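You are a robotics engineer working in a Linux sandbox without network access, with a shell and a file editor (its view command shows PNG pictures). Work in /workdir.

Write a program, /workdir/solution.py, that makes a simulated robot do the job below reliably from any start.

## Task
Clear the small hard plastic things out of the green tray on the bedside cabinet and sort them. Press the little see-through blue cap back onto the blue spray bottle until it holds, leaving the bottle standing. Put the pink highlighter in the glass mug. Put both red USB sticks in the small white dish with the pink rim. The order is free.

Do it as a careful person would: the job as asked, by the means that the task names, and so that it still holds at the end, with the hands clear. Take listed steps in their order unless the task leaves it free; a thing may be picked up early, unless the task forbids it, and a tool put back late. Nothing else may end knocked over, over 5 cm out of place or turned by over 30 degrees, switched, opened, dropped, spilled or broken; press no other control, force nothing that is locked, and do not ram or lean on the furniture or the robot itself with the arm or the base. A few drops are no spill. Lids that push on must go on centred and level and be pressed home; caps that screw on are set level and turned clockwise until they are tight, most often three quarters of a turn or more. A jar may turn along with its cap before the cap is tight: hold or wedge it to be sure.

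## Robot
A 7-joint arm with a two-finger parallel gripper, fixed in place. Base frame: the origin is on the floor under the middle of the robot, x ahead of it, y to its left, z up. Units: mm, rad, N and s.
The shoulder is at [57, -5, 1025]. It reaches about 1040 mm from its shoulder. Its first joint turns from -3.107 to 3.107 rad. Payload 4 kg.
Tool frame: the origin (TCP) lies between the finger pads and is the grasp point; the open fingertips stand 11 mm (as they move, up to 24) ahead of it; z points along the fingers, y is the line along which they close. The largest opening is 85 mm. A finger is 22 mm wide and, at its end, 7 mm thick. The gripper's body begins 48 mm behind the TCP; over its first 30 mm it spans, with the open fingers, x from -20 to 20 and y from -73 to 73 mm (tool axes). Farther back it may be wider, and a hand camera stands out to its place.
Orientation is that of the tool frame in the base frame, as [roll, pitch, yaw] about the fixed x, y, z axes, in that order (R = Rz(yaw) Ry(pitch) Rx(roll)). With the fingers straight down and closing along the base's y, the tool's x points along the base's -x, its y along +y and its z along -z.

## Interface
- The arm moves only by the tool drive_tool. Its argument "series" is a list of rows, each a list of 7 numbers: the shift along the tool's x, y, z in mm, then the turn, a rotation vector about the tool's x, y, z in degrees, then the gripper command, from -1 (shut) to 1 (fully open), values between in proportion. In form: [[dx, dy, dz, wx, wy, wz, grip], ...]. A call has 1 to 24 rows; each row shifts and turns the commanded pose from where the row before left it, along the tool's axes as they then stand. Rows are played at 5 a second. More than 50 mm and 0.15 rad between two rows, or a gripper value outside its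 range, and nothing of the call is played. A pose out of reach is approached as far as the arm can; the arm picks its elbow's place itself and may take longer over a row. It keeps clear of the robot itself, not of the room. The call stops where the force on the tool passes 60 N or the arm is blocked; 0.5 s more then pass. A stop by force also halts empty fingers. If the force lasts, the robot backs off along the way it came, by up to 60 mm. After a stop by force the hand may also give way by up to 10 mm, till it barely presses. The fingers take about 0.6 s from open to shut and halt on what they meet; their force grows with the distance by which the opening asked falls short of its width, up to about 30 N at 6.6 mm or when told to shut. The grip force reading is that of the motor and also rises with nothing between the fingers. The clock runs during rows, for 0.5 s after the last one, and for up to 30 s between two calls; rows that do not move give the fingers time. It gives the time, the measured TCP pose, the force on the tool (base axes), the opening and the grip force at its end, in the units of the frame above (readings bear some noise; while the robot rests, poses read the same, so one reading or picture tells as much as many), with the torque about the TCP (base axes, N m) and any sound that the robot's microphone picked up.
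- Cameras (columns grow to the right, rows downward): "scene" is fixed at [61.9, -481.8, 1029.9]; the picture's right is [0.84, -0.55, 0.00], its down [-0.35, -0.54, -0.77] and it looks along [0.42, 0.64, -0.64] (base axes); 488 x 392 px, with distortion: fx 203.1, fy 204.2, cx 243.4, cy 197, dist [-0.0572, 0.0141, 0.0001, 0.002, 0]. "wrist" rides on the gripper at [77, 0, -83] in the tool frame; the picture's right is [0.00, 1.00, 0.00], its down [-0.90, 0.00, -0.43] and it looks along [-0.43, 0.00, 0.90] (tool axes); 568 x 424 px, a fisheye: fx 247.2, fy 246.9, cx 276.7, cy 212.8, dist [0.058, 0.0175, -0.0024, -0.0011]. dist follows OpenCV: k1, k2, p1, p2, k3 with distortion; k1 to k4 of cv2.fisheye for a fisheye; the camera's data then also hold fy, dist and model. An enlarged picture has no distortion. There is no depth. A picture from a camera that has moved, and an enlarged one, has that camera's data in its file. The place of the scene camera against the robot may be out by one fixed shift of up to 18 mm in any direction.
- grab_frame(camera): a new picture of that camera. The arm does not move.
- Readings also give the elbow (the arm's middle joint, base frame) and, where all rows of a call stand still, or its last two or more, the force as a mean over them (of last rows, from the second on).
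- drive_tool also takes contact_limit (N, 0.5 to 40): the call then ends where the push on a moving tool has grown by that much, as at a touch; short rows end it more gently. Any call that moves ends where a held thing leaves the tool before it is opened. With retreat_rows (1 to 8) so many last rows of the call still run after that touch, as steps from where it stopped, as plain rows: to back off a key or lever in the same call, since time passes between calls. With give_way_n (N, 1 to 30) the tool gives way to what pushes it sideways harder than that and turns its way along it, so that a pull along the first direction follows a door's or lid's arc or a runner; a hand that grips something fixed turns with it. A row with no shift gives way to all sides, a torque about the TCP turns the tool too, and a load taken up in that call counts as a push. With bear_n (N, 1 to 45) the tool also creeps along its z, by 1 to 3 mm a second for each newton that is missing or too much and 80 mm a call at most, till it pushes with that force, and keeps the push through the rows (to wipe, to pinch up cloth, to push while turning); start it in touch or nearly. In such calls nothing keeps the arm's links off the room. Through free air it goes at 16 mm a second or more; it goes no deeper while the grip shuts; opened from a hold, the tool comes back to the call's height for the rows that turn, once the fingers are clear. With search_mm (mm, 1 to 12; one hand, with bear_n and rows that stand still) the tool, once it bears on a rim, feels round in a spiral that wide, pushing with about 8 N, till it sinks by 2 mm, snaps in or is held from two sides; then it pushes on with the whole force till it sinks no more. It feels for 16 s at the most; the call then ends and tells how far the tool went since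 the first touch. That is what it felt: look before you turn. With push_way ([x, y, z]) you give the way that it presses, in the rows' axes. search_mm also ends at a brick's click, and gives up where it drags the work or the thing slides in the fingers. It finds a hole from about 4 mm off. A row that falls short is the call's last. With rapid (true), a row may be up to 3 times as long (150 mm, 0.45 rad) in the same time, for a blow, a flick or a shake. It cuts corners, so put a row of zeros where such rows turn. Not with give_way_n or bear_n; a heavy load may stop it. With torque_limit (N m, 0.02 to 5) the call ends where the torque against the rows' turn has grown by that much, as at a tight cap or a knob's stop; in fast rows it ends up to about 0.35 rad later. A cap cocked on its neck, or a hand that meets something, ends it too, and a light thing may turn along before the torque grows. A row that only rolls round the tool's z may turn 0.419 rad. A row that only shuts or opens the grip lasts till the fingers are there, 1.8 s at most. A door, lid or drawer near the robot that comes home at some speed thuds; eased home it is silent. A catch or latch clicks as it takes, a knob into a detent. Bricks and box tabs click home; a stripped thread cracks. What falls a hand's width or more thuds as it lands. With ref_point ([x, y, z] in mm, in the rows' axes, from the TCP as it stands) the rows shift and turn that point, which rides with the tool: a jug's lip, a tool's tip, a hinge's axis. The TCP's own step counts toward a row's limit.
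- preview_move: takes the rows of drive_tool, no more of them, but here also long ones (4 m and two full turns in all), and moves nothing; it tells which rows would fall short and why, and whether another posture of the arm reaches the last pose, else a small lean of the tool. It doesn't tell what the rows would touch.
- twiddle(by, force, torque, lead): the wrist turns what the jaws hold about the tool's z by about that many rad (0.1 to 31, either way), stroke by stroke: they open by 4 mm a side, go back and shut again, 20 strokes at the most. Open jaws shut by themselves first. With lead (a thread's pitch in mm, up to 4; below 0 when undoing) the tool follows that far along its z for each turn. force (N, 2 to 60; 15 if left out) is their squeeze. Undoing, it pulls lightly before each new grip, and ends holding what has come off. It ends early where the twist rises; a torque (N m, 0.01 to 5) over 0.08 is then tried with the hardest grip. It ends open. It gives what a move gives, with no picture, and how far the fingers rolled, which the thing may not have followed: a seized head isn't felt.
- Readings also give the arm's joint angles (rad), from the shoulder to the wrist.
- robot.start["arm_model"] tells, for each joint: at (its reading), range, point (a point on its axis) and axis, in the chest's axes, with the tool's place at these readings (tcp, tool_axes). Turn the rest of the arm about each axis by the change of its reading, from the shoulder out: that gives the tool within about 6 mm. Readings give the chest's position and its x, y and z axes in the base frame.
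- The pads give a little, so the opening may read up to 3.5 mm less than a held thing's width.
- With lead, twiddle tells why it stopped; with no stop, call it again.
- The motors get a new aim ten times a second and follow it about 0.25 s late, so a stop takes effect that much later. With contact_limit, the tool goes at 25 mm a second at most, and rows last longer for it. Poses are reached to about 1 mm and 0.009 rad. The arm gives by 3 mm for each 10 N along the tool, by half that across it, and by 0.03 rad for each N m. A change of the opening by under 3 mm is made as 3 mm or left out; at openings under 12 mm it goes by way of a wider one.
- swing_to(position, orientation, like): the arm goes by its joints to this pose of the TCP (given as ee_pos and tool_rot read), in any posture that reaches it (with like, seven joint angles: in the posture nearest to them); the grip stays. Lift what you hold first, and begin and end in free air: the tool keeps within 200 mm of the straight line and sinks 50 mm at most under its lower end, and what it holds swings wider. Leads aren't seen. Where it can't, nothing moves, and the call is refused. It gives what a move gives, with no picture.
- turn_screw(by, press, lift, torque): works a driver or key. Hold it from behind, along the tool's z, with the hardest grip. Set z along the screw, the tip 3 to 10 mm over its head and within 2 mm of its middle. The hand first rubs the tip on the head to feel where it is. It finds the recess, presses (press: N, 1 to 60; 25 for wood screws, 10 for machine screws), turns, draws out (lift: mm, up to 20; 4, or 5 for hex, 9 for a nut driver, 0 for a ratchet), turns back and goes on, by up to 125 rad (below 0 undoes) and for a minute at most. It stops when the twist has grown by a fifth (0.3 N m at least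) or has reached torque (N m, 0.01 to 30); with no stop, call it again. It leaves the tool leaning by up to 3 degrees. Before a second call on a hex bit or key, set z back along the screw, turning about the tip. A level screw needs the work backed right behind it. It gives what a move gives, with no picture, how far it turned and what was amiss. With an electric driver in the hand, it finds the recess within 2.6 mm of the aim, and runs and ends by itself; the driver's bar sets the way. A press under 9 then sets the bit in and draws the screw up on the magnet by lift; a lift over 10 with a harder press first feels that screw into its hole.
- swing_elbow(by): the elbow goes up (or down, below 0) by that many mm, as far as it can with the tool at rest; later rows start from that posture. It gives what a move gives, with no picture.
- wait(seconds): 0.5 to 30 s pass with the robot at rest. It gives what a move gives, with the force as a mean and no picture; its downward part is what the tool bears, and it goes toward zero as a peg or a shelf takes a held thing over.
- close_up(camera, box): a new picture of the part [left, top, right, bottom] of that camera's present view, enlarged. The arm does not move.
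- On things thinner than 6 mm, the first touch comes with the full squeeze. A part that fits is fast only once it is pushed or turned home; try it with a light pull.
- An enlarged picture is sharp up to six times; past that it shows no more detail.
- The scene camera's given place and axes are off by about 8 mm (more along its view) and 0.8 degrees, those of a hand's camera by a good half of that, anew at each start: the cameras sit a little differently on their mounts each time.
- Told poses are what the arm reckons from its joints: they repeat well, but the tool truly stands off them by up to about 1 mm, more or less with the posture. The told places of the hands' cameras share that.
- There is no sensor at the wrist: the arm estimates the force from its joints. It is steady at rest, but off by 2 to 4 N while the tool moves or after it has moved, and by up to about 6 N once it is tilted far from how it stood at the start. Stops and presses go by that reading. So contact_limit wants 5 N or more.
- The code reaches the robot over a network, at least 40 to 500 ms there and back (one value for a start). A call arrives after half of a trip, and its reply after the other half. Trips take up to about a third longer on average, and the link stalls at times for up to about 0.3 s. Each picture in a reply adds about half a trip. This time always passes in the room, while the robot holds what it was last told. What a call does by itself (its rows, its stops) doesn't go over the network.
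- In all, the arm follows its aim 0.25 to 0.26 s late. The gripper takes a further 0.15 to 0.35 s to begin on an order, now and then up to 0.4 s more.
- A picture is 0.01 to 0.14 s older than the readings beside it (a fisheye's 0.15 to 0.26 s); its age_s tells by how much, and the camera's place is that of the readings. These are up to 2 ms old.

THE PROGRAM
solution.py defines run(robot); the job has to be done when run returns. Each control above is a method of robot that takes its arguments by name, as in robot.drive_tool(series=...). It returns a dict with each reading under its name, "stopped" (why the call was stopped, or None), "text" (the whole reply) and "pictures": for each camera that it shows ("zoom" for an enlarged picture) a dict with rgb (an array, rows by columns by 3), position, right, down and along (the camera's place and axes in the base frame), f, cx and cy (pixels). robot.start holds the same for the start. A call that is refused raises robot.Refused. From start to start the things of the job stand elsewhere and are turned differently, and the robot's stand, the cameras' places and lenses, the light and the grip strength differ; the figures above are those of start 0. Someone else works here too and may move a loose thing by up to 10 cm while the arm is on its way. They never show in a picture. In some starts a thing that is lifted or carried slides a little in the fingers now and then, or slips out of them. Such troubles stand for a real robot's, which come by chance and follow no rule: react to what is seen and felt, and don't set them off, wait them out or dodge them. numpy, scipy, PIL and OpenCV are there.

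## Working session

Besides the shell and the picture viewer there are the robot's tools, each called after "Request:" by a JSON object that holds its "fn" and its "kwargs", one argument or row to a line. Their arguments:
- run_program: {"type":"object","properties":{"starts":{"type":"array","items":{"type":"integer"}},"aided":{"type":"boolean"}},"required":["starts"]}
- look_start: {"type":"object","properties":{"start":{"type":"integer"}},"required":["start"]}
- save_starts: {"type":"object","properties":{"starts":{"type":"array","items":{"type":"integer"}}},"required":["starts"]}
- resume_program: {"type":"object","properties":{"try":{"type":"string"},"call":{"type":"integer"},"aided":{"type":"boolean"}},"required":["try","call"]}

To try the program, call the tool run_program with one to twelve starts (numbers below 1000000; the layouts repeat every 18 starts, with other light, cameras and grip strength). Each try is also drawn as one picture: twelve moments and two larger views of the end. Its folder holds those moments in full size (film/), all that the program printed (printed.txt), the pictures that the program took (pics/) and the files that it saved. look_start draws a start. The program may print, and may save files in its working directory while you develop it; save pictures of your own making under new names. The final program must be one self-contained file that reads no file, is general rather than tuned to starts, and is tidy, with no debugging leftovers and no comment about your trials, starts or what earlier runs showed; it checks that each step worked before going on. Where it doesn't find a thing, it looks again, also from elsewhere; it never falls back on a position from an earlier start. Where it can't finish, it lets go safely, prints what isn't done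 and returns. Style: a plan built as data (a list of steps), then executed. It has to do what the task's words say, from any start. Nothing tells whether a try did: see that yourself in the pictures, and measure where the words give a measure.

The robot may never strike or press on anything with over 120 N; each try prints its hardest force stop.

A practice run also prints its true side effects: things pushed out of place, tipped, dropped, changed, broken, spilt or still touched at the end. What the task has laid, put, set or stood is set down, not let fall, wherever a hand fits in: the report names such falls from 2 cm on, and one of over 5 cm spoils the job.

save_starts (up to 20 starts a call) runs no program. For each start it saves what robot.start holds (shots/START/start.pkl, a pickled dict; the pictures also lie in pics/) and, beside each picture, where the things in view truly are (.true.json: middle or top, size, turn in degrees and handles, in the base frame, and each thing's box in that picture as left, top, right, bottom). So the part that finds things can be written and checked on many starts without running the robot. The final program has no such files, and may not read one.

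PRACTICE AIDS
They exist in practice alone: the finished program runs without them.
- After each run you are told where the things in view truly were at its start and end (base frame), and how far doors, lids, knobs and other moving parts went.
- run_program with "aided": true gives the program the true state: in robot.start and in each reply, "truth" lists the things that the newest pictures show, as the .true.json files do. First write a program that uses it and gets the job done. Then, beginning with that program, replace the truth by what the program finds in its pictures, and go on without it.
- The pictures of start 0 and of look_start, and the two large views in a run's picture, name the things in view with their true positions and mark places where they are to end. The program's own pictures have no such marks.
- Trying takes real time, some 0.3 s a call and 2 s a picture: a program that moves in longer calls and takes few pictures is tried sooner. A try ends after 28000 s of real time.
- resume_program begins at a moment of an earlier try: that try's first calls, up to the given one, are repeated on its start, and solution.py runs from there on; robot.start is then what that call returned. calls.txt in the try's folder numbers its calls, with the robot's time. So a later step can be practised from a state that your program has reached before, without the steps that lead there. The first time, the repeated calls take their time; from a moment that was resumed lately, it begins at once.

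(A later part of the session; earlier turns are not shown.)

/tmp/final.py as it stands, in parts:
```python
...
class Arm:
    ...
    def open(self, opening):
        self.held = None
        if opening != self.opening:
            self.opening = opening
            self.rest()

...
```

Request:
{"fn": "run_program", "kwargs": {
  "starts": [122,123,124,125,126,127,128,129,130,131,132,133]
}}

```text
start 122: the program ran to its end; ended at 244 s after 146 calls; force stops 0; side effects: none; picture: runs/032_start122/film.png
truly, at the start (base frame, mm): blue spray bottle middle [674.0, 316.0, 555.0], turned 55.0 degrees; highlighter middle [661.0, -24.0, 484.0], turned -45.0 degrees; glass mug middle [727.0, 247.0, 516.0], turned 45.0 degrees; usb stick middle [658.0, -63.0, 480.0], turned -45.0 degrees; trinket dish middle [490.0, 156.0, 484.0], turned -37.0 degrees; usb stick middle [684.0, -8.0, 480.0], turned -45.0 degrees; spray cap middle [718.0, -81.0, 489.0], turned -45.0 degrees; small tray middle [679.0, -42.0, 484.0], turned -45.0 degrees
truly, at the end (base frame, mm): blue spray bottle middle [675.0, 316.0, 555.0], turned 55.0 degrees; highlighter middle [724.0, 244.0, 536.0], turned -135.0 degrees; glass mug middle [727.0, 247.0, 516.0], turned 45.0 degrees; usb stick middle [479.0, 145.0, 487.0], turned -47.0 degrees; trinket dish middle [489.0, 157.0, 484.0], turned -36.0 degrees; usb stick middle [497.0, 165.0, 484.0], turned -44.0 degrees; spray cap middle [675.0, 316.0, 649.0], turned -45.0 degrees; blue spray button middle [675.0, 316.0, 650.0], slid to -0.0 (shut 0.0, open 5.0); lotion pump middle [638.0, 356.0, 613.0], slid to -0.0 (shut 0.0, open 6.0); lotion pump bottle middle [638.0, 356.0, 537.0], turned -115.0 degrees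; bedside charger middle [593.0, 310.0, 485.0], turned -155.0 degrees; bedside wide usb plug middle [612.0, 268.0, 486.0], turned -155.0 degrees; hair tie crimp middle [808.0, 137.0, 532.0], turned -44.0 degrees; bedside charging cable middle [682.0, 126.0, 474.0]; hair tie middle [822.0, 124.0, 532.0]; wipes lid middle [843.0, 105.0, 528.0], turned to -0.0 degrees (shut 0.0, open 150.0)
truly, parts that move: blue spray button slides from 0 (shut) to 5 (open) mm: -0 at the start, -0 to -0 on the way, -0 at the end; lotion pump slides from 0 (shut) to 6 (open) mm: -0 at the start, -0 to -0 on the way, -0 at the end; clipper lever turns from 0 (shut) to 40 (open) degrees: -0 at the start, -0 to -0 on the way, -0 at the end; wipes lid turns from 0 (shut) to 150 (open) degrees: -0 at the start, -0 to -0 on the way, -0 at the end; upper inner bedside drawer slides from 0 (shut) to 226 (open) mm: 0 at the start, 0 to 0 on the way, 0 at the end
All done.

start 123: the program ran to its end; ended at 282 s after 155 calls; force stops 0; side effects: none; picture: runs/032_start123/film.png
truly, at the start (base frame, mm): blue spray bottle middle [639.0, 280.0, 555.0], turned 55.0 degrees; highlighter middle [626.0, -60.0, 484.0], turned -45.0 degrees; glass mug middle [692.0, 211.0, 516.0], turned 45.0 degrees; usb stick middle [622.0, -99.0, 480.0], turned -45.0 degrees; trinket dish middle [490.0, 87.0, 484.0], turned -55.0 degrees; usb stick middle [649.0, -44.0, 480.0], turned -45.0 degrees; lotion pump middle [602.0, 321.0, 613.0], slid to -0.0 (shut 0.0, open 6.0); bedside socket switch middle [444.0, 493.0, 1046.0], turned to 5.0 degrees (shut -5.0, open 5.0); blue spray button middle [639.0, 280.0, 650.0], slid to -0.0 (shut 0.0, open 5.0); lotion pump bottle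 middle [603.0, 321.0, 537.0], turned -115.0 degrees; bedside charger middle [558.0, 274.0, 485.0], turned -155.0 degrees; bedside wide usb plug middle [577.0, 233.0, 486.0], turned -155.0 degrees
truly, at the end (base frame, mm): blue spray bottle middle [638.0, 280.0, 555.0], turned 55.0 degrees; highlighter middle [689.0, 208.0, 536.0], turned -136.0 degrees; glass mug middle [692.0, 211.0, 516.0], turned 45.0 degrees; usb stick middle [479.0, 75.0, 487.0], turned -47.0 degrees; trinket dish middle [489.0, 88.0, 484.0], turned -55.0 degrees; usb stick middle [498.0, 96.0, 484.0], turned -47.0 degrees; spray cap middle [638.0, 280.0, 649.0], turned -45.0 degrees; blue spray button middle [638.0, 280.0, 650.0], slid to -0.0 (shut 0.0, open 5.0); lotion pump middle [602.0, 321.0, 613.0], slid to -0.0 (shut 0.0, open 6.0); lotion pump bottle middle [603.0, 321.0, 537.0], turned -115.0 degrees; bedside charger middle [558.0, 274.0, 485.0], turned -155.0 degrees; bedside wide usb plug middle [577.0, 233.0, 486.0], turned -155.0 degrees; hair tie crimp middle [772.0, 102.0, 532.0], turned -44.0 degrees; bedside charging cable middle [647.0, 90.0, 474.0]; hair tie middle [786.0, 89.0, 532.0]; wipes lid middle [808.0, 70.0, 528.0], turned to -0.0 degrees (shut 0.0, open 150.0)
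truly, parts that move: lotion pump slides from 0 (shut) to 6 (open) mm: -0 at the start, -0 to -0 on the way, -0 at the end; bedside socket switch turns from -5 (shut) to 5 (open) degrees: 5 at the start, 5 to 5 on the way, 5 at the end; blue spray button slides from 0 (shut) to 5 (open) mm: -0 at the start, -0 to -0 on the way, -0 at the end; clipper lever turns from 0 (shut) to 40 (open) degrees: -0 at the start, -0 to -0 on the way, -0 at the end; wipes lid turns from 0 (shut) to 150 (open) degrees: -0 at the start, -0 to -0 on the way, -0 at the end; upper inner bedside drawer slides from 0 (shut) to 226 (open) mm: 0 at the start, 0 to 0 on the way, 0 at the end
All done.

start 124: the program ran to its end; ended at 342 s after 173 calls; force stops 0; side effects: none; picture: runs/032_start124/film.png
truly, at the start (base frame, mm): blue spray bottle middle [639.0, 280.0, 555.0], turned 55.0 degrees; highlighter middle [626.0, -60.0, 484.0], turned -45.0 degrees; glass mug middle [692.0, 211.0, 516.0], turned 45.0 degrees; usb stick middle [622.0, -99.0, 480.0], turned -45.0 degrees; trinket dish middle [483.0, 60.0, 484.0], turned -171.0 degrees; usb stick middle [649.0, -44.0, 480.0], turned -45.0 degrees; blue spray button middle [639.0, 280.0, 650.0], slid to -0.0 (shut 0.0, open 5.0); spray cap middle [682.0, -117.0, 489.0], turned -45.0 degrees; small tray middle [643.0, -78.0, 484.0], turned -45.0 degrees; hair tie middle [786.0, 88.0, 532.0]; wipes lid middle [808.0, 69.0, 528.0], turned to -0.0 degrees (shut 0.0, open 150.0); bedside phone plug middle [715.0, -27.0, 475.0], turned 45.0 degrees; bedside charging cable middle [647.0, 90.0, 474.0]; clipper lever middle [736.0, 51.0, 480.0], turned to -0.0 degrees (shut 0.0, open 40.0); nail clipper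 middle [737.0, 51.0, 476.0], turned -42.0 degrees; wet wipes pack middle [808.0, 70.0, 499.0], turned -43.0 degrees
truly, at the end (base frame, mm): blue spray bottle middle [638.0, 279.0, 555.0], turned 55.0 degrees; highlighter middle [688.0, 208.0, 536.0], turned -136.0 degrees; glass mug middle [692.0, 211.0, 516.0], turned 45.0 degrees; usb stick middle [470.0, 46.0, 488.0], turned -46.0 degrees; trinket dish middle [482.0, 60.0, 484.0], turned -171.0 degrees; usb stick middle [491.0, 68.0, 484.0], turned -45.0 degrees; spray cap middle [638.0, 279.0, 649.0], turned -29.0 degrees; blue spray button middle [638.0, 279.0, 650.0], slid to -0.0 (shut 0.0, open 5.0); lotion pump middle [602.0, 321.0, 613.0], slid to -0.0 (shut 0.0, open 6.0); lotion pump bottle middle [603.0, 320.0, 537.0], turned -115.0 degrees; bedside charger middle [558.0, 274.0, 485.0], turned -155.0 degrees; bedside wide usb plug middle [577.0, 233.0, 486.0], turned -155.0 degrees; hair tie crimp middle [772.0, 102.0, 532.0], turned -44.0 degrees; bedside charging cable middle [647.0, 90.0, 474.0]; hair tie middle [786.0, 88.0, 532.0]; wipes lid middle [808.0, 69.0, 528.0], turned to -0.0 degrees (shut 0.0, open 150.0)
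truly, parts that move: blue spray button slides from 0 (shut) to 5 (open) mm: -0 at the start, -0 to -0 on the way, -0 at the end; wipes lid turns from 0 (shut) to 150 (open) degrees: -0 at the start, -0 to -0 on the way, -0 at the end; clipper lever turns from 0 (shut) to 40 (open) degrees: -0 at the start, -0 to -0 on the way, -0 at the end; lotion pump slides from 0 (shut) to 6 (open) mm: -0 at the start, -0 to -0 on the way, -0 at the end; upper inner bedside drawer slides from 0 (shut) to 226 (open) mm: 0 at the start, 0 to 0 on the way, 0 at the end
Setback: the USB stick is no longer where it was.
All done.

start 125: the program ran to its end; ended at 393 s after 171 calls; force stops 0; side effects: none; picture: runs/032_start125/film.png
truly, at the start (base frame, mm): blue spray bottle middle [674.0, 245.0, 555.0], turned 55.0 degrees; highlighter middle [661.0, -95.0, 484.0], turned -45.0 degrees; glass mug middle [735.0, 168.0, 516.0], turned -44.0 degrees; usb stick middle [658.0, -134.0, 480.0], turned -45.0 degrees; trinket dish middle [472.0, 94.0, 484.0], turned -7.0 degrees; usb stick middle [685.0, -79.0, 480.0], turned -45.0 degrees; blue spray button middle [674.0, 245.0, 650.0], slid to -0.0 (shut 0.0, open 5.0); lotion pump middle [638.0, 286.0, 613.0], slid to -0.0 (shut 0.0, open 6.0); lotion pump bottle middle [638.0, 285.0, 537.0], turned -115.0 degrees; bedside charger middle [593.0, 239.0, 485.0], turned -155.0 degrees; bedside wide usb plug middle [612.0, 198.0, 486.0], turned -155.0 degrees; bedside charging cable middle [682.0, 55.0, 474.0]; bedside socket switch middle [479.0, 458.0, 1046.0], turned to 5.0 degrees (shut -5.0, open 5.0); hair tie middle [822.0, 53.0, 532.0]; clipper lever middle [772.0, 16.0, 480.0], turned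 to -0.0 degrees (shut 0.0, open 40.0); nail clipper middle [772.0, 16.0, 476.0], turned -42.0 degrees
truly, at the end (base frame, mm): blue spray bottle middle [674.0, 245.0, 555.0], turned 54.0 degrees; highlighter middle [735.0, 188.0, 536.0], turned -140.0 degrees; glass mug middle [735.0, 168.0, 516.0], turned -44.0 degrees; usb stick middle [463.0, 87.0, 484.0], turned -44.0 degrees; trinket dish middle [471.0, 95.0, 484.0], turned -6.0 degrees; usb stick middle [480.0, 103.0, 484.0], turned -44.0 degrees; spray cap middle [674.0, 245.0, 649.0], turned -16.0 degrees; blue spray button middle [674.0, 245.0, 650.0], slid to -0.0 (shut 0.0, open 5.0); lotion pump middle [638.0, 286.0, 613.0], slid to -0.0 (shut 0.0, open 6.0); lotion pump bottle middle [638.0, 285.0, 537.0], turned -115.0 degrees; bedside charger middle [593.0, 239.0, 485.0], turned -155.0 degrees; bedside wide usb plug middle [612.0, 198.0, 486.0], turned -155.0 degrees; hair tie crimp middle [808.0, 67.0, 532.0], turned -44.0 degrees; bedside charging cable middle [682.0, 55.0, 474.0]; hair tie middle [822.0, 53.0, 532.0]; wipes lid middle [843.0, 34.0, 528.0], turned to -0.0 degrees (shut 0.0, open 150.0)
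truly, parts that move: blue spray button slides from 0 (shut) to 5 (open) mm: -0 at the start, -0 to -0 on the way, -0 at the end; lotion pump slides from 0 (shut) to 6 (open) mm: -0 at the start, -0 to -0 on the way, -0 at the end; bedside socket switch turns from -5 (shut) to 5 (open) degrees: 5 at the start, 5 to 5 on the way, 5 at the end; clipper lever turns from 0 (shut) to 40 (open) degrees: -0 at the start, -0 to -0 on the way, -0 at the end; wipes lid turns from 0 (shut) to 150 (open) degrees: -0 at the start, -0 to -0 on the way, -0 at the end; upper inner bedside drawer slides from 0 (shut) to 226 (open) mm: 0 at the start, 0 to 0 on the way, 0 at the end
Setback: the USB stick is no longer where it was.
All done.

start 126: the program ran to its end; ended at 240 s after 146 calls; force stops 0; side effects: none; picture: runs/032_start126/film.png
truly, at the start (base frame, mm): blue spray bottle middle [745.0, 245.0, 555.0], turned 55.0 degrees; highlighter middle [732.0, -95.0, 484.0], turned -45.0 degrees; glass mug middle [798.0, 176.0, 516.0], turned 45.0 degrees; usb stick middle [728.0, -134.0, 480.0], turned -45.0 degrees; trinket dish middle [536.0, 99.0, 484.0], turned -11.0 degrees; usb stick middle [755.0, -79.0, 480.0], turned -45.0 degrees; lotion pump middle [708.0, 286.0, 613.0], slid to -0.0 (shut 0.0, open 6.0); lotion pump bottle middle [709.0, 285.0, 537.0], turned -115.0 degrees; bedside wide usb plug middle [683.0, 198.0, 486.0], turned -155.0 degrees; bedside charger middle [664.0, 239.0, 485.0], turned -155.0 degrees; bedside charging cable middle [753.0, 55.0, 474.0]; hair tie middle [893.0, 53.0, 532.0]; bedside socket switch middle [550.0, 458.0, 1046.0], turned to 5.0 degrees (shut -5.0, open 5.0); clipper lever middle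 [842.0, 16.0, 480.0], turned to -0.0 degrees (shut 0.0, open 40.0); nail clipper middle [843.0, 16.0, 476.0], turned -42.0 degrees; small tray middle [750.0, -113.0, 484.0], turned -45.0 degrees
truly, at the end (base frame, mm): blue spray bottle middle [745.0, 245.0, 555.0], turned 55.0 degrees; highlighter middle [795.0, 173.0, 536.0], turned -133.0 degrees; glass mug middle [798.0, 176.0, 516.0], turned 45.0 degrees; usb stick middle [527.0, 91.0, 484.0], turned -45.0 degrees; trinket dish middle [535.0, 100.0, 484.0], turned -9.0 degrees; usb stick middle [546.0, 106.0, 484.0], turned -58.0 degrees; spray cap middle [745.0, 245.0, 649.0], turned -30.0 degrees; blue spray button middle [745.0, 245.0, 650.0], slid to -0.0 (shut 0.0, open 5.0); lotion pump middle [708.0, 286.0, 613.0], slid to -0.0 (shut 0.0, open 6.0); lotion pump bottle middle [709.0, 285.0, 537.0], turned -115.0 degrees; bedside charger middle [664.0, 239.0, 485.0], turned -155.0 degrees; bedside wide usb plug middle [683.0, 198.0, 486.0], turned -155.0 degrees; hair tie crimp middle [878.0, 67.0, 532.0], turned -44.0 degrees; bedside charging cable middle [753.0, 55.0, 474.0]; hair tie middle [893.0, 53.0, 532.0]; wipes lid middle [914.0, 34.0, 528.0], turned to -0.0 degrees (shut 0.0, open 150.0)
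truly, parts that move: lotion pump slides from 0 (shut) to 6 (open) mm: -0 at the start, -0 to -0 on the way, -0 at the end; bedside socket switch turns from -5 (shut) to 5 (open) degrees: 5 at the start, 5 to 5 on the way, 5 at the end; clipper lever turns from 0 (shut) to 40 (open) degrees: -0 at the start, -0 to -0 on the way, -0 at the end; blue spray button slides from 0 (shut) to 5 (open) mm: -0 at the start, -0 to -0 on the way, -0 at the end; wipes lid turns from 0 (shut) to 150 (open) degrees: -0 at the start, -0 to -0 on the way, -0 at the end; upper inner bedside drawer slides from 0 (shut) to 226 (open) mm: 0 at the start, 0 to 0 on the way, 0 at the end
All done.

start 127: the program ran to its end; ended at 261 s after 170 calls; force stops 0; side effects: none; picture: runs/032_start127/film.png
truly, at the start (base frame, mm): blue spray bottle middle [710.0, 210.0, 555.0], turned 55.0 degrees; highlighter middle [697.0, -131.0, 484.0], turned -45.0 degrees; glass mug middle [763.0, 141.0, 516.0], turned 45.0 degrees; usb stick middle [693.0, -169.0, 480.0], turned -45.0 degrees; trinket dish middle [529.0, -10.0, 484.0], turned -138.0 degrees; usb stick middle [720.0, -114.0, 480.0], turned -45.0 degrees; small tray middle [714.0, -148.0, 484.0], turned -45.0 degrees; bedside phone plug middle [786.0, -97.0, 475.0], turned 45.0 degrees; bedside charging cable middle [717.0, 19.0, 474.0]; blue spray button middle [710.0, 210.0, 650.0], slid to -0.0 (shut 0.0, open 5.0)
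truly, at the end (base frame, mm): blue spray bottle middle [709.0, 209.0, 555.0], turned 55.0 degrees; highlighter middle [760.0, 138.0, 536.0], turned -137.0 degrees; glass mug middle [763.0, 141.0, 516.0], turned 45.0 degrees; usb stick middle [542.0, -3.0, 487.0], turned -60.0 degrees; trinket dish middle [529.0, -9.0, 484.0], turned -137.0 degrees; usb stick middle [521.0, -18.0, 484.0], turned -44.0 degrees; spray cap middle [709.0, 209.0, 649.0], turned -17.0 degrees; blue spray button middle [709.0, 209.0, 650.0], slid to -0.0 (shut 0.0, open 5.0); lotion pump middle [673.0, 250.0, 613.0], slid to -0.0 (shut 0.0, open 6.0); lotion pump bottle middle [674.0, 250.0, 537.0], turned -115.0 degrees; bedside charger middle [629.0, 203.0, 485.0], turned -155.0 degrees; bedside wide usb plug middle [648.0, 162.0, 486.0], turned -155.0 degrees; hair tie crimp middle [843.0, 31.0, 532.0], turned -44.0 degrees; bedside charging cable middle [717.0, 19.0, 474.0]; hair tie middle [857.0, 18.0, 532.0]; wipes lid middle [878.0, -1.0, 528.0], turned to -0.0 degrees (shut 0.0, open 150.0)
truly, parts that move: blue spray button slides from 0 (shut) to 5 (open) mm: -0 at the start, -0 to -0 on the way, -0 at the end; lotion pump slides from 0 (shut) to 6 (open) mm: -0 at the start, -0 to -0 on the way, -0 at the end; clipper lever turns from 0 (shut) to 40 (open) degrees: -0 at the start, -0 to -0 on the way, -0 at the end; wipes lid turns from 0 (shut) to 150 (open) degrees: -0 at the start, -0 to -0 on the way, -0 at the end; upper inner bedside drawer slides from 0 (shut) to 226 (open) mm: 0 at the start, 0 to 0 on the way, 0 at the end
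Setback: the USB stick is no longer where it was.
All done.

start 128: the program ran to its end; ended at 287 s after 149 calls; force stops 0; side effects: none; picture: runs/032_start128/film.png
truly, at the start (base frame, mm): blue spray bottle middle [675.0, 245.0, 555.0], turned 55.0 degrees; highlighter middle [661.0, -95.0, 484.0], turned -45.0 degrees; glass mug middle [727.0, 176.0, 516.0], turned 45.0 degrees; usb stick middle [658.0, -134.0, 480.0], turned -45.0 degrees; trinket dish middle [432.0, 86.0, 484.0], turned -50.0 degrees; usb stick middle [684.0, -79.0, 480.0], turned -45.0 degrees; lotion pump middle [638.0, 285.0, 613.0], slid to -0.0 (shut 0.0, open 6.0); blue spray button middle [675.0, 245.0, 650.0], slid to -0.0 (shut 0.0, open 5.0); lotion pump bottle middle [639.0, 285.0, 537.0], turned -115.0 degrees; bedside charger middle [593.0, 239.0, 485.0], turned -155.0 degrees; bedside wide usb plug middle [612.0, 197.0, 486.0], turned -155.0 degrees
truly, at the end (base frame, mm): blue spray bottle middle [675.0, 244.0, 555.0], turned 54.0 degrees; highlighter middle [725.0, 172.0, 536.0], turned -133.0 degrees; glass mug middle [727.0, 176.0, 516.0], turned 45.0 degrees; usb stick middle [420.0, 74.0, 487.0], turned -45.0 degrees; trinket dish middle [431.0, 86.0, 484.0], turned -50.0 degrees; usb stick middle [439.0, 94.0, 484.0], turned -45.0 degrees; spray cap middle [675.0, 244.0, 649.0], turned -31.0 degrees; blue spray button middle [675.0, 244.0, 650.0], slid to -0.0 (shut 0.0, open 5.0); lotion pump middle [638.0, 285.0, 613.0], slid to -0.0 (shut 0.0, open 6.0); lotion pump bottle middle [639.0, 285.0, 537.0], turned -115.0 degrees; bedside charger middle [593.0, 239.0, 485.0], turned -155.0 degrees; bedside wide usb plug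 middle [612.0, 197.0, 486.0], turned -155.0 degrees; hair tie crimp middle [808.0, 66.0, 532.0], turned -44.0 degrees; bedside charging cable middle [682.0, 55.0, 474.0]; hair tie middle [822.0, 53.0, 532.0]; wipes lid middle [843.0, 34.0, 528.0], turned to -0.0 degrees (shut 0.0, open 150.0)
truly, parts that move: lotion pump slides from 0 (shut) to 6 (open) mm: -0 at the start, -0 to -0 on the way, -0 at the end; blue spray button slides from 0 (shut) to 5 (open) mm: -0 at the start, -0 to -0 on the way, -0 at the end; clipper lever turns from 0 (shut) to 40 (open) degrees: -0 at the start, -0 to -0 on the way, -0 at the end; wipes lid turns from 0 (shut) to 150 (open) degrees: -0 at the start, -0 to -0 on the way, -0 at the end; upper inner bedside drawer slides from 0 (shut) to 226 (open) mm: 0 at the start, 0 to 0 on the way, 0 at the end
All done.

start 129: the program ran to its end; ended at 240 s after 150 calls; force stops 0; side effects: none; picture: runs/032_start129/film.png
truly, at the start (base frame, mm): blue spray bottle middle [710.0, 280.0, 555.0], turned 55.0 degrees; highlighter middle [697.0, -60.0, 484.0], turned -45.0 degrees; glass mug middle [763.0, 211.0, 516.0], turned 45.0 degrees; usb stick middle [693.0, -99.0, 480.0], turned -45.0 degrees; trinket dish middle [528.0, 124.0, 484.0], turned 157.0 degrees; usb stick middle [720.0, -44.0, 480.0], turned -45.0 degrees
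truly, at the end (base frame, mm): blue spray bottle middle [710.0, 280.0, 555.0], turned 55.0 degrees; highlighter middle [760.0, 207.0, 536.0], turned -136.0 degrees; glass mug middle [763.0, 211.0, 516.0], turned 45.0 degrees; usb stick middle [535.0, 132.0, 484.0], turned -45.0 degrees; trinket dish middle [527.0, 124.0, 484.0], turned 158.0 degrees; usb stick middle [520.0, 109.0, 487.0], turned -32.0 degrees; spray cap middle [710.0, 280.0, 649.0], turned -15.0 degrees; blue spray button middle [710.0, 280.0, 650.0], slid to -0.0 (shut 0.0, open 5.0); lotion pump middle [673.0, 321.0, 613.0], slid to -0.0 (shut 0.0, open 6.0); lotion pump bottle middle [674.0, 320.0, 537.0], turned -115.0 degrees; bedside charger middle [629.0, 274.0, 485.0], turned -155.0 degrees; bedside wide usb plug middle [648.0, 233.0, 486.0], turned -155.0 degrees; hair tie crimp middle [843.0, 102.0, 532.0], turned -44.0 degrees; bedside charging cable middle [717.0, 90.0, 474.0]; hair tie middle [857.0, 88.0, 532.0]; wipes lid middle [878.0, 69.0, 528.0], turned to -0.0 degrees (shut 0.0, open 150.0)
truly, parts that move: blue spray button slides from 0 (shut) to 5 (open) mm: -0 at the start, -0 to -0 on the way, -0 at the end; lotion pump slides from 0 (shut) to 6 (open) mm: -0 at the start, -0 to -0 on the way, -0 at the end; clipper lever turns from 0 (shut) to 40 (open) degrees: -0 at the start, -0 to -0 on the way, -0 at the end; wipes lid turns from 0 (shut) to 150 (open) degrees: -0 at the start, -0 to -0 on the way, -0 at the end; upper inner bedside drawer slides from 0 (shut) to 226 (open) mm: 0 at the start, 0 to 0 on the way, 0 at the end
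All done.

start 130: the program ran to its end; ended at 268 s after 152 calls; force stops 0; side effects: none; picture: runs/032_start130/film.png
truly, at the start (base frame, mm): blue spray bottle middle [639.0, 280.0, 555.0], turned 55.0 degrees; highlighter middle [626.0, -60.0, 484.0], turned -45.0 degrees; glass mug middle [692.0, 211.0, 516.0], turned 45.0 degrees; usb stick middle [622.0, -99.0, 480.0], turned -45.0 degrees; trinket dish middle [421.0, 141.0, 484.0], turned 148.0 degrees; usb stick middle [649.0, -44.0, 480.0], turned -45.0 degrees; blue spray button middle [639.0, 280.0, 650.0], slid to -0.0 (shut 0.0, open 5.0); lotion pump middle [602.0, 321.0, 613.0], slid to -0.0 (shut 0.0, open 6.0); bedside socket switch middle [444.0, 493.0, 1046.0], turned to 5.0 degrees (shut -5.0, open 5.0); lotion pump bottle middle [603.0, 321.0, 537.0], turned -115.0 degrees; bedside wide usb plug middle [577.0, 233.0, 486.0], turned -155.0 degrees; bedside charger middle [558.0, 274.0, 485.0], turned -155.0 degrees; bedside charging cable middle [647.0, 90.0, 474.0]; hair tie middle [786.0, 89.0, 532.0]
truly, at the end (base frame, mm): blue spray bottle middle [639.0, 280.0, 555.0], turned 55.0 degrees; highlighter middle [689.0, 209.0, 536.0], turned -132.0 degrees; glass mug middle [692.0, 211.0, 516.0], turned 45.0 degrees; usb stick middle [410.0, 128.0, 487.0], turned -47.0 degrees; trinket dish middle [421.0, 141.0, 484.0], turned 148.0 degrees; usb stick middle [430.0, 148.0, 484.0], turned -46.0 degrees; spray cap middle [639.0, 280.0, 649.0], turned -45.0 degrees; blue spray button middle [639.0, 280.0, 650.0], slid to -0.0 (shut 0.0, open 5.0); lotion pump middle [602.0, 321.0, 613.0], slid to -0.0 (shut 0.0, open 6.0); lotion pump bottle middle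 [603.0, 321.0, 537.0], turned -115.0 degrees; bedside charger middle [558.0, 274.0, 485.0], turned -155.0 degrees; bedside wide usb plug middle [577.0, 233.0, 486.0], turned -155.0 degrees; hair tie crimp middle [772.0, 102.0, 532.0], turned -44.0 degrees; bedside charging cable middle [647.0, 90.0, 474.0]; hair tie middle [786.0, 89.0, 532.0]; wipes lid middle [808.0, 70.0, 528.0], turned to -0.0 degrees (shut 0.0, open 150.0)
truly, parts that move: blue spray button slides from 0 (shut) to 5 (open) mm: -0 at the start, -0 to -0 on the way, -0 at the end; lotion pump slides from 0 (shut) to 6 (open) mm: -0 at the start, -0 to -0 on the way, -0 at the end; bedside socket switch turns from -5 (shut) to 5 (open) degrees: 5 at the start, 5 to 5 on the way, 5 at the end; clipper lever turns from 0 (shut) to 40 (open) degrees: -0 at the start, -0 to -0 on the way, -0 at the end; wipes lid turns from 0 (shut) to 150 (open) degrees: -0 at the start, -0 to -0 on the way, -0 at the end; upper inner bedside drawer slides from 0 (shut) to 226 (open) mm: 0 at the start, 0 to 0 on the way, 0 at the end
All done.

start 131: the program ran to its end; ended at 294 s after 153 calls; force stops 0; side effects: none; picture: runs/032_start131/film.png
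truly, at the start (base frame, mm): blue spray bottle middle [639.0, 209.0, 555.0], turned 55.0 degrees; highlighter middle [626.0, -131.0, 484.0], turned -45.0 degrees; glass mug middle [692.0, 140.0, 516.0], turned 45.0 degrees; usb stick middle [622.0, -170.0, 480.0], turned -45.0 degrees; trinket dish middle [448.0, 23.0, 484.0], turned -94.0 degrees; usb stick middle [649.0, -115.0, 480.0], turned -45.0 degrees
truly, at the end (base frame, mm): blue spray bottle middle [639.0, 209.0, 555.0], turned 55.0 degrees; highlighter middle [689.0, 138.0, 536.0], turned -135.0 degrees; glass mug middle [692.0, 140.0, 516.0], turned 45.0 degrees; usb stick middle [435.0, 12.0, 487.0], turned -48.0 degrees; trinket dish middle [446.0, 24.0, 484.0], turned -94.0 degrees; usb stick middle [454.0, 31.0, 484.0], turned -46.0 degrees; spray cap middle [639.0, 209.0, 649.0], turned -30.0 degrees; blue spray button middle [639.0, 209.0, 650.0], slid to -0.0 (shut 0.0, open 5.0); lotion pump middle [602.0, 250.0, 613.0], slid to -0.0 (shut 0.0, open 6.0); lotion pump bottle middle [603.0, 250.0, 537.0], turned -115.0 degrees; bedside charger middle [558.0, 203.0, 485.0], turned -155.0 degrees; bedside wide usb plug middle [577.0, 162.0, 486.0], turned -155.0 degrees; hair tie crimp middle [772.0, 31.0, 532.0], turned -44.0 degrees; bedside charging cable middle [647.0, 19.0, 474.0]; hair tie middle [786.0, 18.0, 532.0]; wipes lid middle [808.0, -1.0, 528.0], turned to -0.0 degrees (shut 0.0, open 150.0)
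truly, parts that move: blue spray button slides from 0 (shut) to 5 (open) mm: -0 at the start, -0 to -0 on the way, -0 at the end; lotion pump slides from 0 (shut) to 6 (open) mm: -0 at the start, -0 to -0 on the way, -0 at the end; bedside socket switch turns from -5 (shut) to 5 (open) degrees: 5 at the start, 5 to 5 on the way, 5 at the end; clipper lever turns from 0 (shut) to 40 (open) degrees: -0 at the start, -0 to -0 on the way, -0 at the end; wipes lid turns from 0 (shut) to 150 (open) degrees: -0 at the start, -0 to -0 on the way, -0 at the end; upper inner bedside drawer slides from 0 (shut) to 226 (open) mm: 0 at the start, 0 to 0 on the way, 0 at the end
All done.

start 132: the program ran to its end; ended at 256 s after 146 calls; force stops 0; side effects: none; picture: runs/032_start132/film.png
truly, at the start (base frame, mm): blue spray bottle middle [724.0, 207.0, 555.0], turned -131.0 degrees; highlighter middle [697.0, -131.0, 484.0], turned -45.0 degrees; glass mug middle [762.0, 141.0, 516.0], turned -135.0 degrees; usb stick middle [693.0, -169.0, 480.0], turned -45.0 degrees; trinket dish middle [500.0, 56.0, 484.0], turned -143.0 degrees; usb stick middle [720.0, -114.0, 480.0], turned -45.0 degrees; bedside socket switch middle [515.0, 422.0, 1046.0], turned to 5.0 degrees (shut -5.0, open 5.0); lotion pump middle [673.0, 250.0, 613.0], slid to -0.0 (shut 0.0, open 6.0); blue spray button middle [724.0, 207.0, 650.0], slid to -0.0 (shut 0.0, open 5.0); lotion pump bottle middle [674.0, 250.0, 537.0], turned -115.0 degrees; bedside charger middle [629.0, 203.0, 485.0], turned -155.0 degrees; bedside wide usb plug middle [648.0, 162.0, 486.0], turned -155.0 degrees
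truly, at the end (base frame, mm): blue spray bottle middle [724.0, 207.0, 555.0], turned -132.0 degrees; highlighter middle [777.0, 169.0, 536.0], turned -108.0 degrees; glass mug middle [762.0, 141.0, 516.0], turned -135.0 degrees; usb stick middle [508.0, 65.0, 484.0], turned -45.0 degrees; trinket dish middle [499.0, 56.0, 484.0], turned -143.0 degrees; usb stick middle [488.0, 45.0, 487.0], turned -43.0 degrees; spray cap middle [724.0, 207.0, 649.0], turned -30.0 degrees; blue spray button middle [724.0, 207.0, 650.0], slid to -0.0 (shut 0.0, open 5.0); lotion pump middle [673.0, 250.0, 613.0], slid to -0.0 (shut 0.0, open 6.0); lotion pump bottle middle [674.0, 250.0, 537.0], turned -115.0 degrees; bedside charger middle [629.0, 203.0, 485.0], turned -155.0 degrees; bedside wide usb plug middle [648.0, 162.0, 486.0], turned -155.0 degrees; hair tie crimp middle [843.0, 31.0, 532.0], turned -44.0 degrees; hair tie middle [857.0, 18.0, 532.0]; bedside charging cable middle [717.0, 19.0, 474.0]; wipes lid middle [878.0, -1.0, 528.0], turned to -0.0 degrees (shut 0.0, open 150.0)
truly, parts that move: bedside socket switch turns from -5 (shut) to 5 (open) degrees: 5 at the start, 5 to 5 on the way, 5 at the end; lotion pump slides from 0 (shut) to 6 (open) mm: -0 at the start, -0 to -0 on the way, -0 at the end; blue spray button slides from 0 (shut) to 5 (open) mm: -0 at the start, -0 to -0 on the way, -0 at the end; clipper lever turns from 0 (shut) to 40 (open) degrees: -0 at the start, -0 to -0 on the way, -0 at the end; wipes lid turns from 0 (shut) to 150 (open) degrees: -0 at the start, -0 to -0 on the way, -0 at the end; upper inner bedside drawer slides from 0 (shut) to 226 (open) mm: 0 at the start, 0 to 0 on the way, 0 at the end
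All done.

start 133: the program ran to its end; ended at 298 s after 171 calls; force stops 0; side effects: none; picture: runs/032_start133/film.png
truly, at the start (base frame, mm): blue spray bottle middle [675.0, 245.0, 555.0], turned 55.0 degrees; highlighter middle [661.0, -95.0, 484.0], turned -45.0 degrees; glass mug middle [727.0, 176.0, 516.0], turned 45.0 degrees; usb stick middle [658.0, -134.0, 480.0], turned -45.0 degrees; trinket dish middle [489.0, 76.0, 484.0], turned 111.0 degrees; usb stick middle [684.0, -79.0, 480.0], turned -45.0 degrees
truly, at the end (base frame, mm): blue spray bottle middle [674.0, 244.0, 555.0], turned 55.0 degrees; highlighter middle [724.0, 173.0, 536.0], turned -133.0 degrees; glass mug middle [727.0, 176.0, 516.0], turned 45.0 degrees; usb stick middle [497.0, 85.0, 484.0], turned -42.0 degrees; trinket dish middle [488.0, 78.0, 484.0], turned 112.0 degrees; usb stick middle [479.0, 68.0, 486.0], turned -52.0 degrees; spray cap middle [674.0, 244.0, 649.0], turned -45.0 degrees; blue spray button middle [674.0, 244.0, 650.0], slid to -0.0 (shut 0.0, open 5.0); lotion pump middle [638.0, 285.0, 613.0], slid to -0.0 (shut 0.0, open 6.0); lotion pump bottle middle [639.0, 285.0, 537.0], turned -115.0 degrees; bedside charger middle [593.0, 239.0, 485.0], turned -155.0 degrees; bedside wide usb plug middle [612.0, 197.0, 486.0], turned -155.0 degrees; hair tie crimp middle [808.0, 66.0, 532.0], turned -44.0 degrees; bedside charging cable middle [682.0, 55.0, 474.0]; hair tie middle [822.0, 53.0, 532.0]; wipes lid middle [843.0, 34.0, 528.0], turned to -0.0 degrees (shut 0.0, open 150.0)
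truly, parts that move: blue spray button slides from 0 (shut) to 5 (open) mm: -0 at the start, -0 to -0 on the way, -0 at the end; lotion pump slides from 0 (shut) to 6 (open) mm: -0 at the start, -0 to -0 on the way, -0 at the end; clipper lever turns from 0 (shut) to 40 (open) degrees: -0 at the start, -0 to -0 on the way, -0 at the end; wipes lid turns from 0 (shut) to 150 (open) degrees: -0 at the start, -0 to -0 on the way, -0 at the end; upper inner bedside drawer slides from 0 (shut) to 226 (open) mm: 0 at the start, 0 to 0 on the way, 0 at the end; lower inner bedside drawer slides from 0 (shut) to 226 (open) mm: 0 at the start, 0 to 0 on the way, 0 at the end
Setback: the USB stick is no longer where it was.
All done.
```

View /workdir/runs/032_start125/film.png

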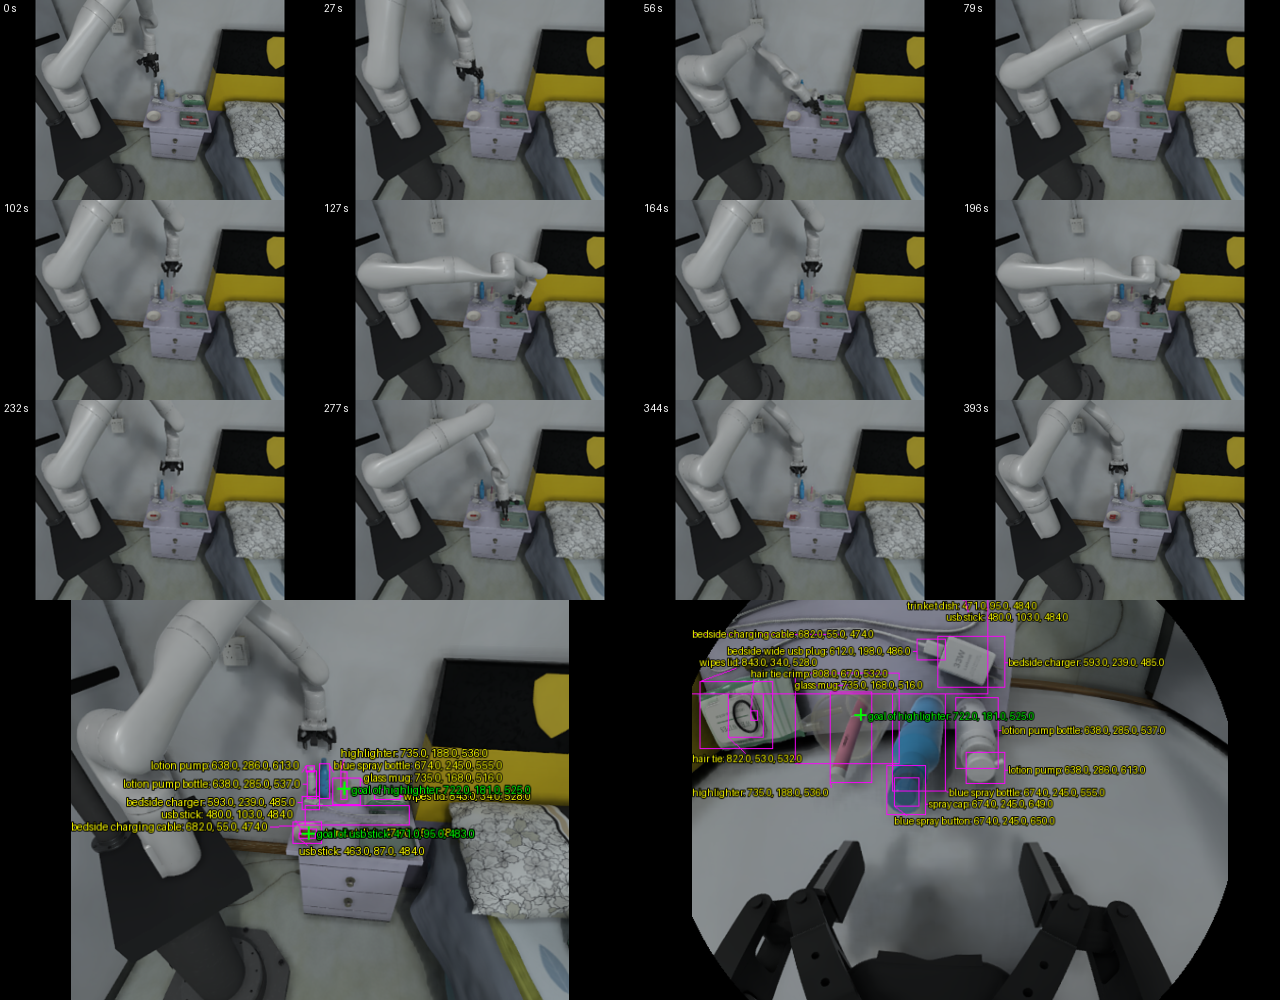

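```bash
cd /workdir && ls runs/032_start125; tail -45 runs/032_start125/calls.txt | cut -c1-220; for d in runs/032_*; do echo $d snap=$(grep -c -i "snap" $d/calls.txt) thud=$(grep -c -i "thud" $d/calls.txt); done
```

```text
calls.txt
film
film.png
pics
printed.txt
solution.py
127 301.1 s drive_tool
128 302.7 s drive_tool
129 304.9 s drive_tool
130 305.5 s close_up
131 308.4 s drive_tool
132 308.9 s close_up
133 312.6 s drive_tool
134 317.3 s drive_tool
135 317.9 s close_up
136 320.4 s drive_tool
137 321.0 s close_up
138 325.0 s drive_tool
139 325.6 s close_up
140 328.5 s drive_tool
141 330.5 s drive_tool
142 332.8 s drive_tool
143 333.4 s close_up
144 339.1 s drive_tool
145 340.8 s drive_tool
146 341.3 s close_up
147 344.1 s drive_tool
148 344.6 s close_up
149 346.4 s close_up
150 348.3 s drive_tool
151 348.8 s close_up
152 354.6 s drive_tool
153 356.2 s drive_tool
154 357.8 s drive_tool
155 359.4 s drive_tool
156 361.6 s drive_tool
157 363.7 s drive_tool
158 366.0 s drive_tool
159 367.9 s drive_tool
160 370.1 s drive_tool
161 371.9 s drive_tool
162 373.8 s drive_tool
163 377.2 s drive_tool
164 379.3 s drive_tool
165 379.8 s close_up
166 382.7 s drive_tool
167 383.2 s close_up
168 388.5 s drive_tool
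169 389.1 s close_up
170 391.6 s drive_tool
171 392.2 s close_up
runs/032_start122 snap=0 thud=0
runs/032_start123 snap=0 thud=0
runs/032_start124 snap=0 thud=0
runs/032_start125 snap=0 thud=0
runs/032_start126 snap=0 thud=0
runs/032_start127 snap=0 thud=0
runs/032_start128 snap=0 thud=0
runs/032_start129 snap=0 thud=0
runs/032_start130 snap=0 thud=0
runs/032_start131 snap=0 thud=0
runs/032_start132 snap=0 thud=0
runs/032_start133 snap=0 thud=0
```

```bash
cd /workdir && cmp solution.py dev/final_v3.py && sed -n 1,60p solution.py && grep -n "#" solution.py | cut -c1-160
```

```text
"""Clear the tray: cap onto the spray bottle, highlighter into the mug, USB sticks into the dish.

Things are found by colour in the wrist camera and measured by fitting their outlines. The camera's
mount and colour cast are first measured on the gripper itself. Lengths are in mm, angles in degrees.
"""
from collections import namedtuple
from contextlib import suppress
from itertools import product

import cv2
import numpy as np
from scipy.ndimage import gaussian_filter, gaussian_filter1d, map_coordinates
from scipy.spatial.transform import Rotation

X, Y, Z = np.eye(3)


class Setback(Exception):
    """A step did not work out; it may be tried again."""


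# ---------------------------------------------------------------- geometry

class Pose:
    """A rigid placement. `a @ b` chains two poses, `a @ points` places points."""

    def __init__(self, position=(0, 0, 0), axes=np.eye(3)):
        self.p, self.R = np.array(position, float), np.array(axes, float)

    def __matmul__(self, other):
        if isinstance(other, Pose):
            return Pose(self @ other.p, self.R @ other.R)
        return np.asarray(other) @ self.R.T + self.p

    def __add__(self, shift):
        return Pose(self.p + shift, self.R)

    def inverse(self):
        return Pose(-self.R.T @ self.p, self.R.T)

    def toward(self, other, share):
        return Pose(self.p + share * (other.p - self.p), self.R @ turn(share * self.turn_to(other)))

    def turn_to(self, other):
        return Rotation.from_matrix(self.R.T @ other.R).as_rotvec(degrees=True)


def turn(degrees):
    return Rotation.from_rotvec(degrees, degrees=True).as_matrix()


def norm(vector):
    return np.linalg.norm(vector, axis=-1)


def unit(vector):
    return vector / np.maximum(norm(vector), 1e-9)[..., None]


def heading(vector):
22:# ---------------------------------------------------------------- geometry
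95:# ---------------------------------------------------------------- the hand
106:OPEN_EDGES = mirrored(((11, 49.24, -23.5), (11, 49.24, -7.5), Y),        # the pad's light side face
109:                      ((-11, 42.66, -23.5), (-11, 42.66, 4.5), Y),       # its far edge and its tip
111:                      ((9.78, 6.7, -48.48), (9.78, 14, -48.48), -Z),     # the palm and its notch
116:TIP = 24.3          # how far the fingertips stand ahead of the TCP when they grip
132:# ---------------------------------------------------------------- pictures
292:# ---------------------------------------------------------------- the things
294:FAR, NEAR = (8, 4, 2.5, 2), (6, 3, 1.5, 1, 0.8)          # edge searches in a survey and in a close look
348:# Lying things have their length along x and their origin in the middle (of the red part, for a stick,
349:# whose plug is toward +x). Round things have their axis along z and their origin at the foot.
352:DISH_INSIDE = (27, 50), (DISH_FLOOR, 23)                 # radii and heights
420:TWO_STICKS = 1100       # a red patch of a larger area is two USB sticks that touch
536:# ---------------------------------------------------------------- the scene
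677:# ---------------------------------------------------------------- the arm
824:# ---------------------------------------------------------------- looking and lining up
826:Way = namedtuple("Way", "cost pose opening")        # a tool pose for working on a thing; low cost is best
828:# How a thing is come at: the height from which it is measured, the height and radius of the part looked
829:# at, the sideways offsets of the two looks, and the room that the hand must and should have there.
853:        self.tight_spots = []       # where a grasp has failed
1029:# ---------------------------------------------------------------- taking and putting
1033:# Where the cap is pressed, in turn: toward the robot (a press drifts away from it) and sideways.
1266:# ---------------------------------------------------------------- the plan
```

```bash
cd /workdir && echo "aided: last press of each run (snap heard?)"; for f in runs/03[01]_*/notes.txt; do grep "] press " $f | tail -1 | grep -o "True\|False" | head -1; done | sort | uniq -c
python3 - <<'E'
import glob,re
for d in sorted(glob.glob('runs/032_*'))+sorted(glob.glob('runs/031_*')):
    L=[l.split()[-1] for l in open(d+'/calls.txt') if l.strip() and l.split()[0].isdigit()]
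    s=''.join('c' if x=='close_up' else 'd' for x in L)
    runs=[len(m) for m in re.findall('d+',s)]
    n=sum('] press ' in l for l in open(d+'/notes.txt')) if '031' in d else '?'
    print(d,runs[-6:],n)
E
ls runs/032_start124/pics | head -60 | tr '\n' ' '; cat dev/rawpics.py
```

```text
aided: last press of each run (snap heard?)
     20 True
runs/032_start122 [1, 1, 12, 1, 1, 1] ?
runs/032_start123 [1, 2, 15, 1, 1, 1] ?
runs/032_start124 [1, 4, 15, 1, 1, 1] ?
runs/032_start125 [1, 1, 13, 1, 1, 1] ?
runs/032_start126 [1, 1, 16, 1, 1, 1] ?
runs/032_start127 [1, 1, 24, 1, 1, 1] ?
runs/032_start128 [1, 1, 14, 1, 1, 1] ?
runs/032_start129 [1, 1, 15, 1, 1, 1] ?
runs/032_start130 [1, 1, 15, 1, 1, 1] ?
runs/032_start131 [1, 4, 14, 1, 2, 1] ?
runs/032_start132 [1, 1, 16, 1, 1, 1] ?
runs/032_start133 [1, 1, 15, 1, 1, 1] ?
runs/031_start110 [1, 4, 16, 1, 1, 1] 1
runs/031_start112 [1, 1, 14, 1, 1, 1] 1
runs/031_start114 [1, 3, 15, 1, 1, 1] 1
runs/031_start118 [1, 4, 12, 1, 1, 1] 1
runs/031_start120 [1, 1, 12, 1, 1, 1] 1
runs/031_start20 [1, 1, 14, 1, 1, 1] 1
runs/031_start34 [1, 4, 22, 1, 1, 1] 2
runs/031_start37 [1, 4, 40, 1, 1, 1] 4
runs/031_start38 [1, 1, 15, 1, 1, 1] 1
runs/031_start40 [1, 4, 23, 1, 2, 1] 2
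000_scene.json 000_scene.png 000_wrist.json 000_wrist.png 005_zoom.json 005_zoom.png 007_zoom.json 007_zoom.png 009_zoom.json 009_zoom.png 012_zoom.json 012_zoom.png 014_zoom.json 014_zoom.png 017_zoom.json 017_zoom.png 019_zoom.json 019_zoom.png 022_zoom.json 022_zoom.png 027_zoom.json 027_zoom.png 029_zoom.json 029_zoom.png 035_zoom.json 035_zoom.png 040_zoom.json 040_zoom.png 044_zoom.json 044_zoom.png 046_zoom.json 046_zoom.png 047_zoom.json 047_zoom.png 053_zoom.json 053_zoom.png 061_zoom.json 061_zoom.png 063_zoom.json 063_zoom.png 071_zoom.json 071_zoom.png 074_zoom.json 074_zoom.png 076_zoom.json 076_zoom.png 085_zoom.json 085_zoom.png 088_zoom.json 088_zoom.png 095_zoom.json 095_zoom.png 097_zoom.json 097_zoom.png 099_zoom.json 099_zoom.png 104_zoom.json 104_zoom.png 106_zoom.json 106_zoom.png import sys,cv2,numpy as np,glob
d=sys.argv[1]; ns=eval(sys.argv[2]); cols=int(sys.argv[3]); size=int(sys.argv[4]); out=sys.argv[5]
ims=[]
for n in ns:
    im=cv2.resize(cv2.imread(f'{d}/pics/{n:03d}_zoom.png'),(size,size),interpolation=cv2.INTER_AREA)
    cv2.putText(im,str(n),(4,16),0,0.55,(0,255,255),1); ims.append(im)
while len(ims)%cols: ims.append(ims[0]*0)
cv2.imwrite(out,np.vstack([np.hstack(ims[i:i+cols]) for i in range(0,len(ims),cols)]))
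```

```bash
cd /workdir && python3 - <<'E'
import glob,cv2,numpy as np
rows=[]
for s in (124,125,127,133):
    fs=[f for f in sorted(glob.glob(f'runs/032_start{s}/pics/*_zoom.png')) if 5<int(f.split('/')[-1][:3])<104]
    ims=[]
    for f in fs[:26]:
        im=cv2.resize(cv2.imread(f),(140,140),interpolation=cv2.INTER_AREA)
        cv2.putText(im,f'{s}:{int(f.split("/")[-1][:3])}',(2,12),0,0.42,(0,255,255),1); ims.append(im)
    while len(ims)<26: ims.append(ims[0]*0)
    rows+= [np.hstack(ims[:13]),np.hstack(ims[13:])]
cv2.imwrite('/tmp/moved.png',np.vstack(rows))
E
```

```text
(no output)
```

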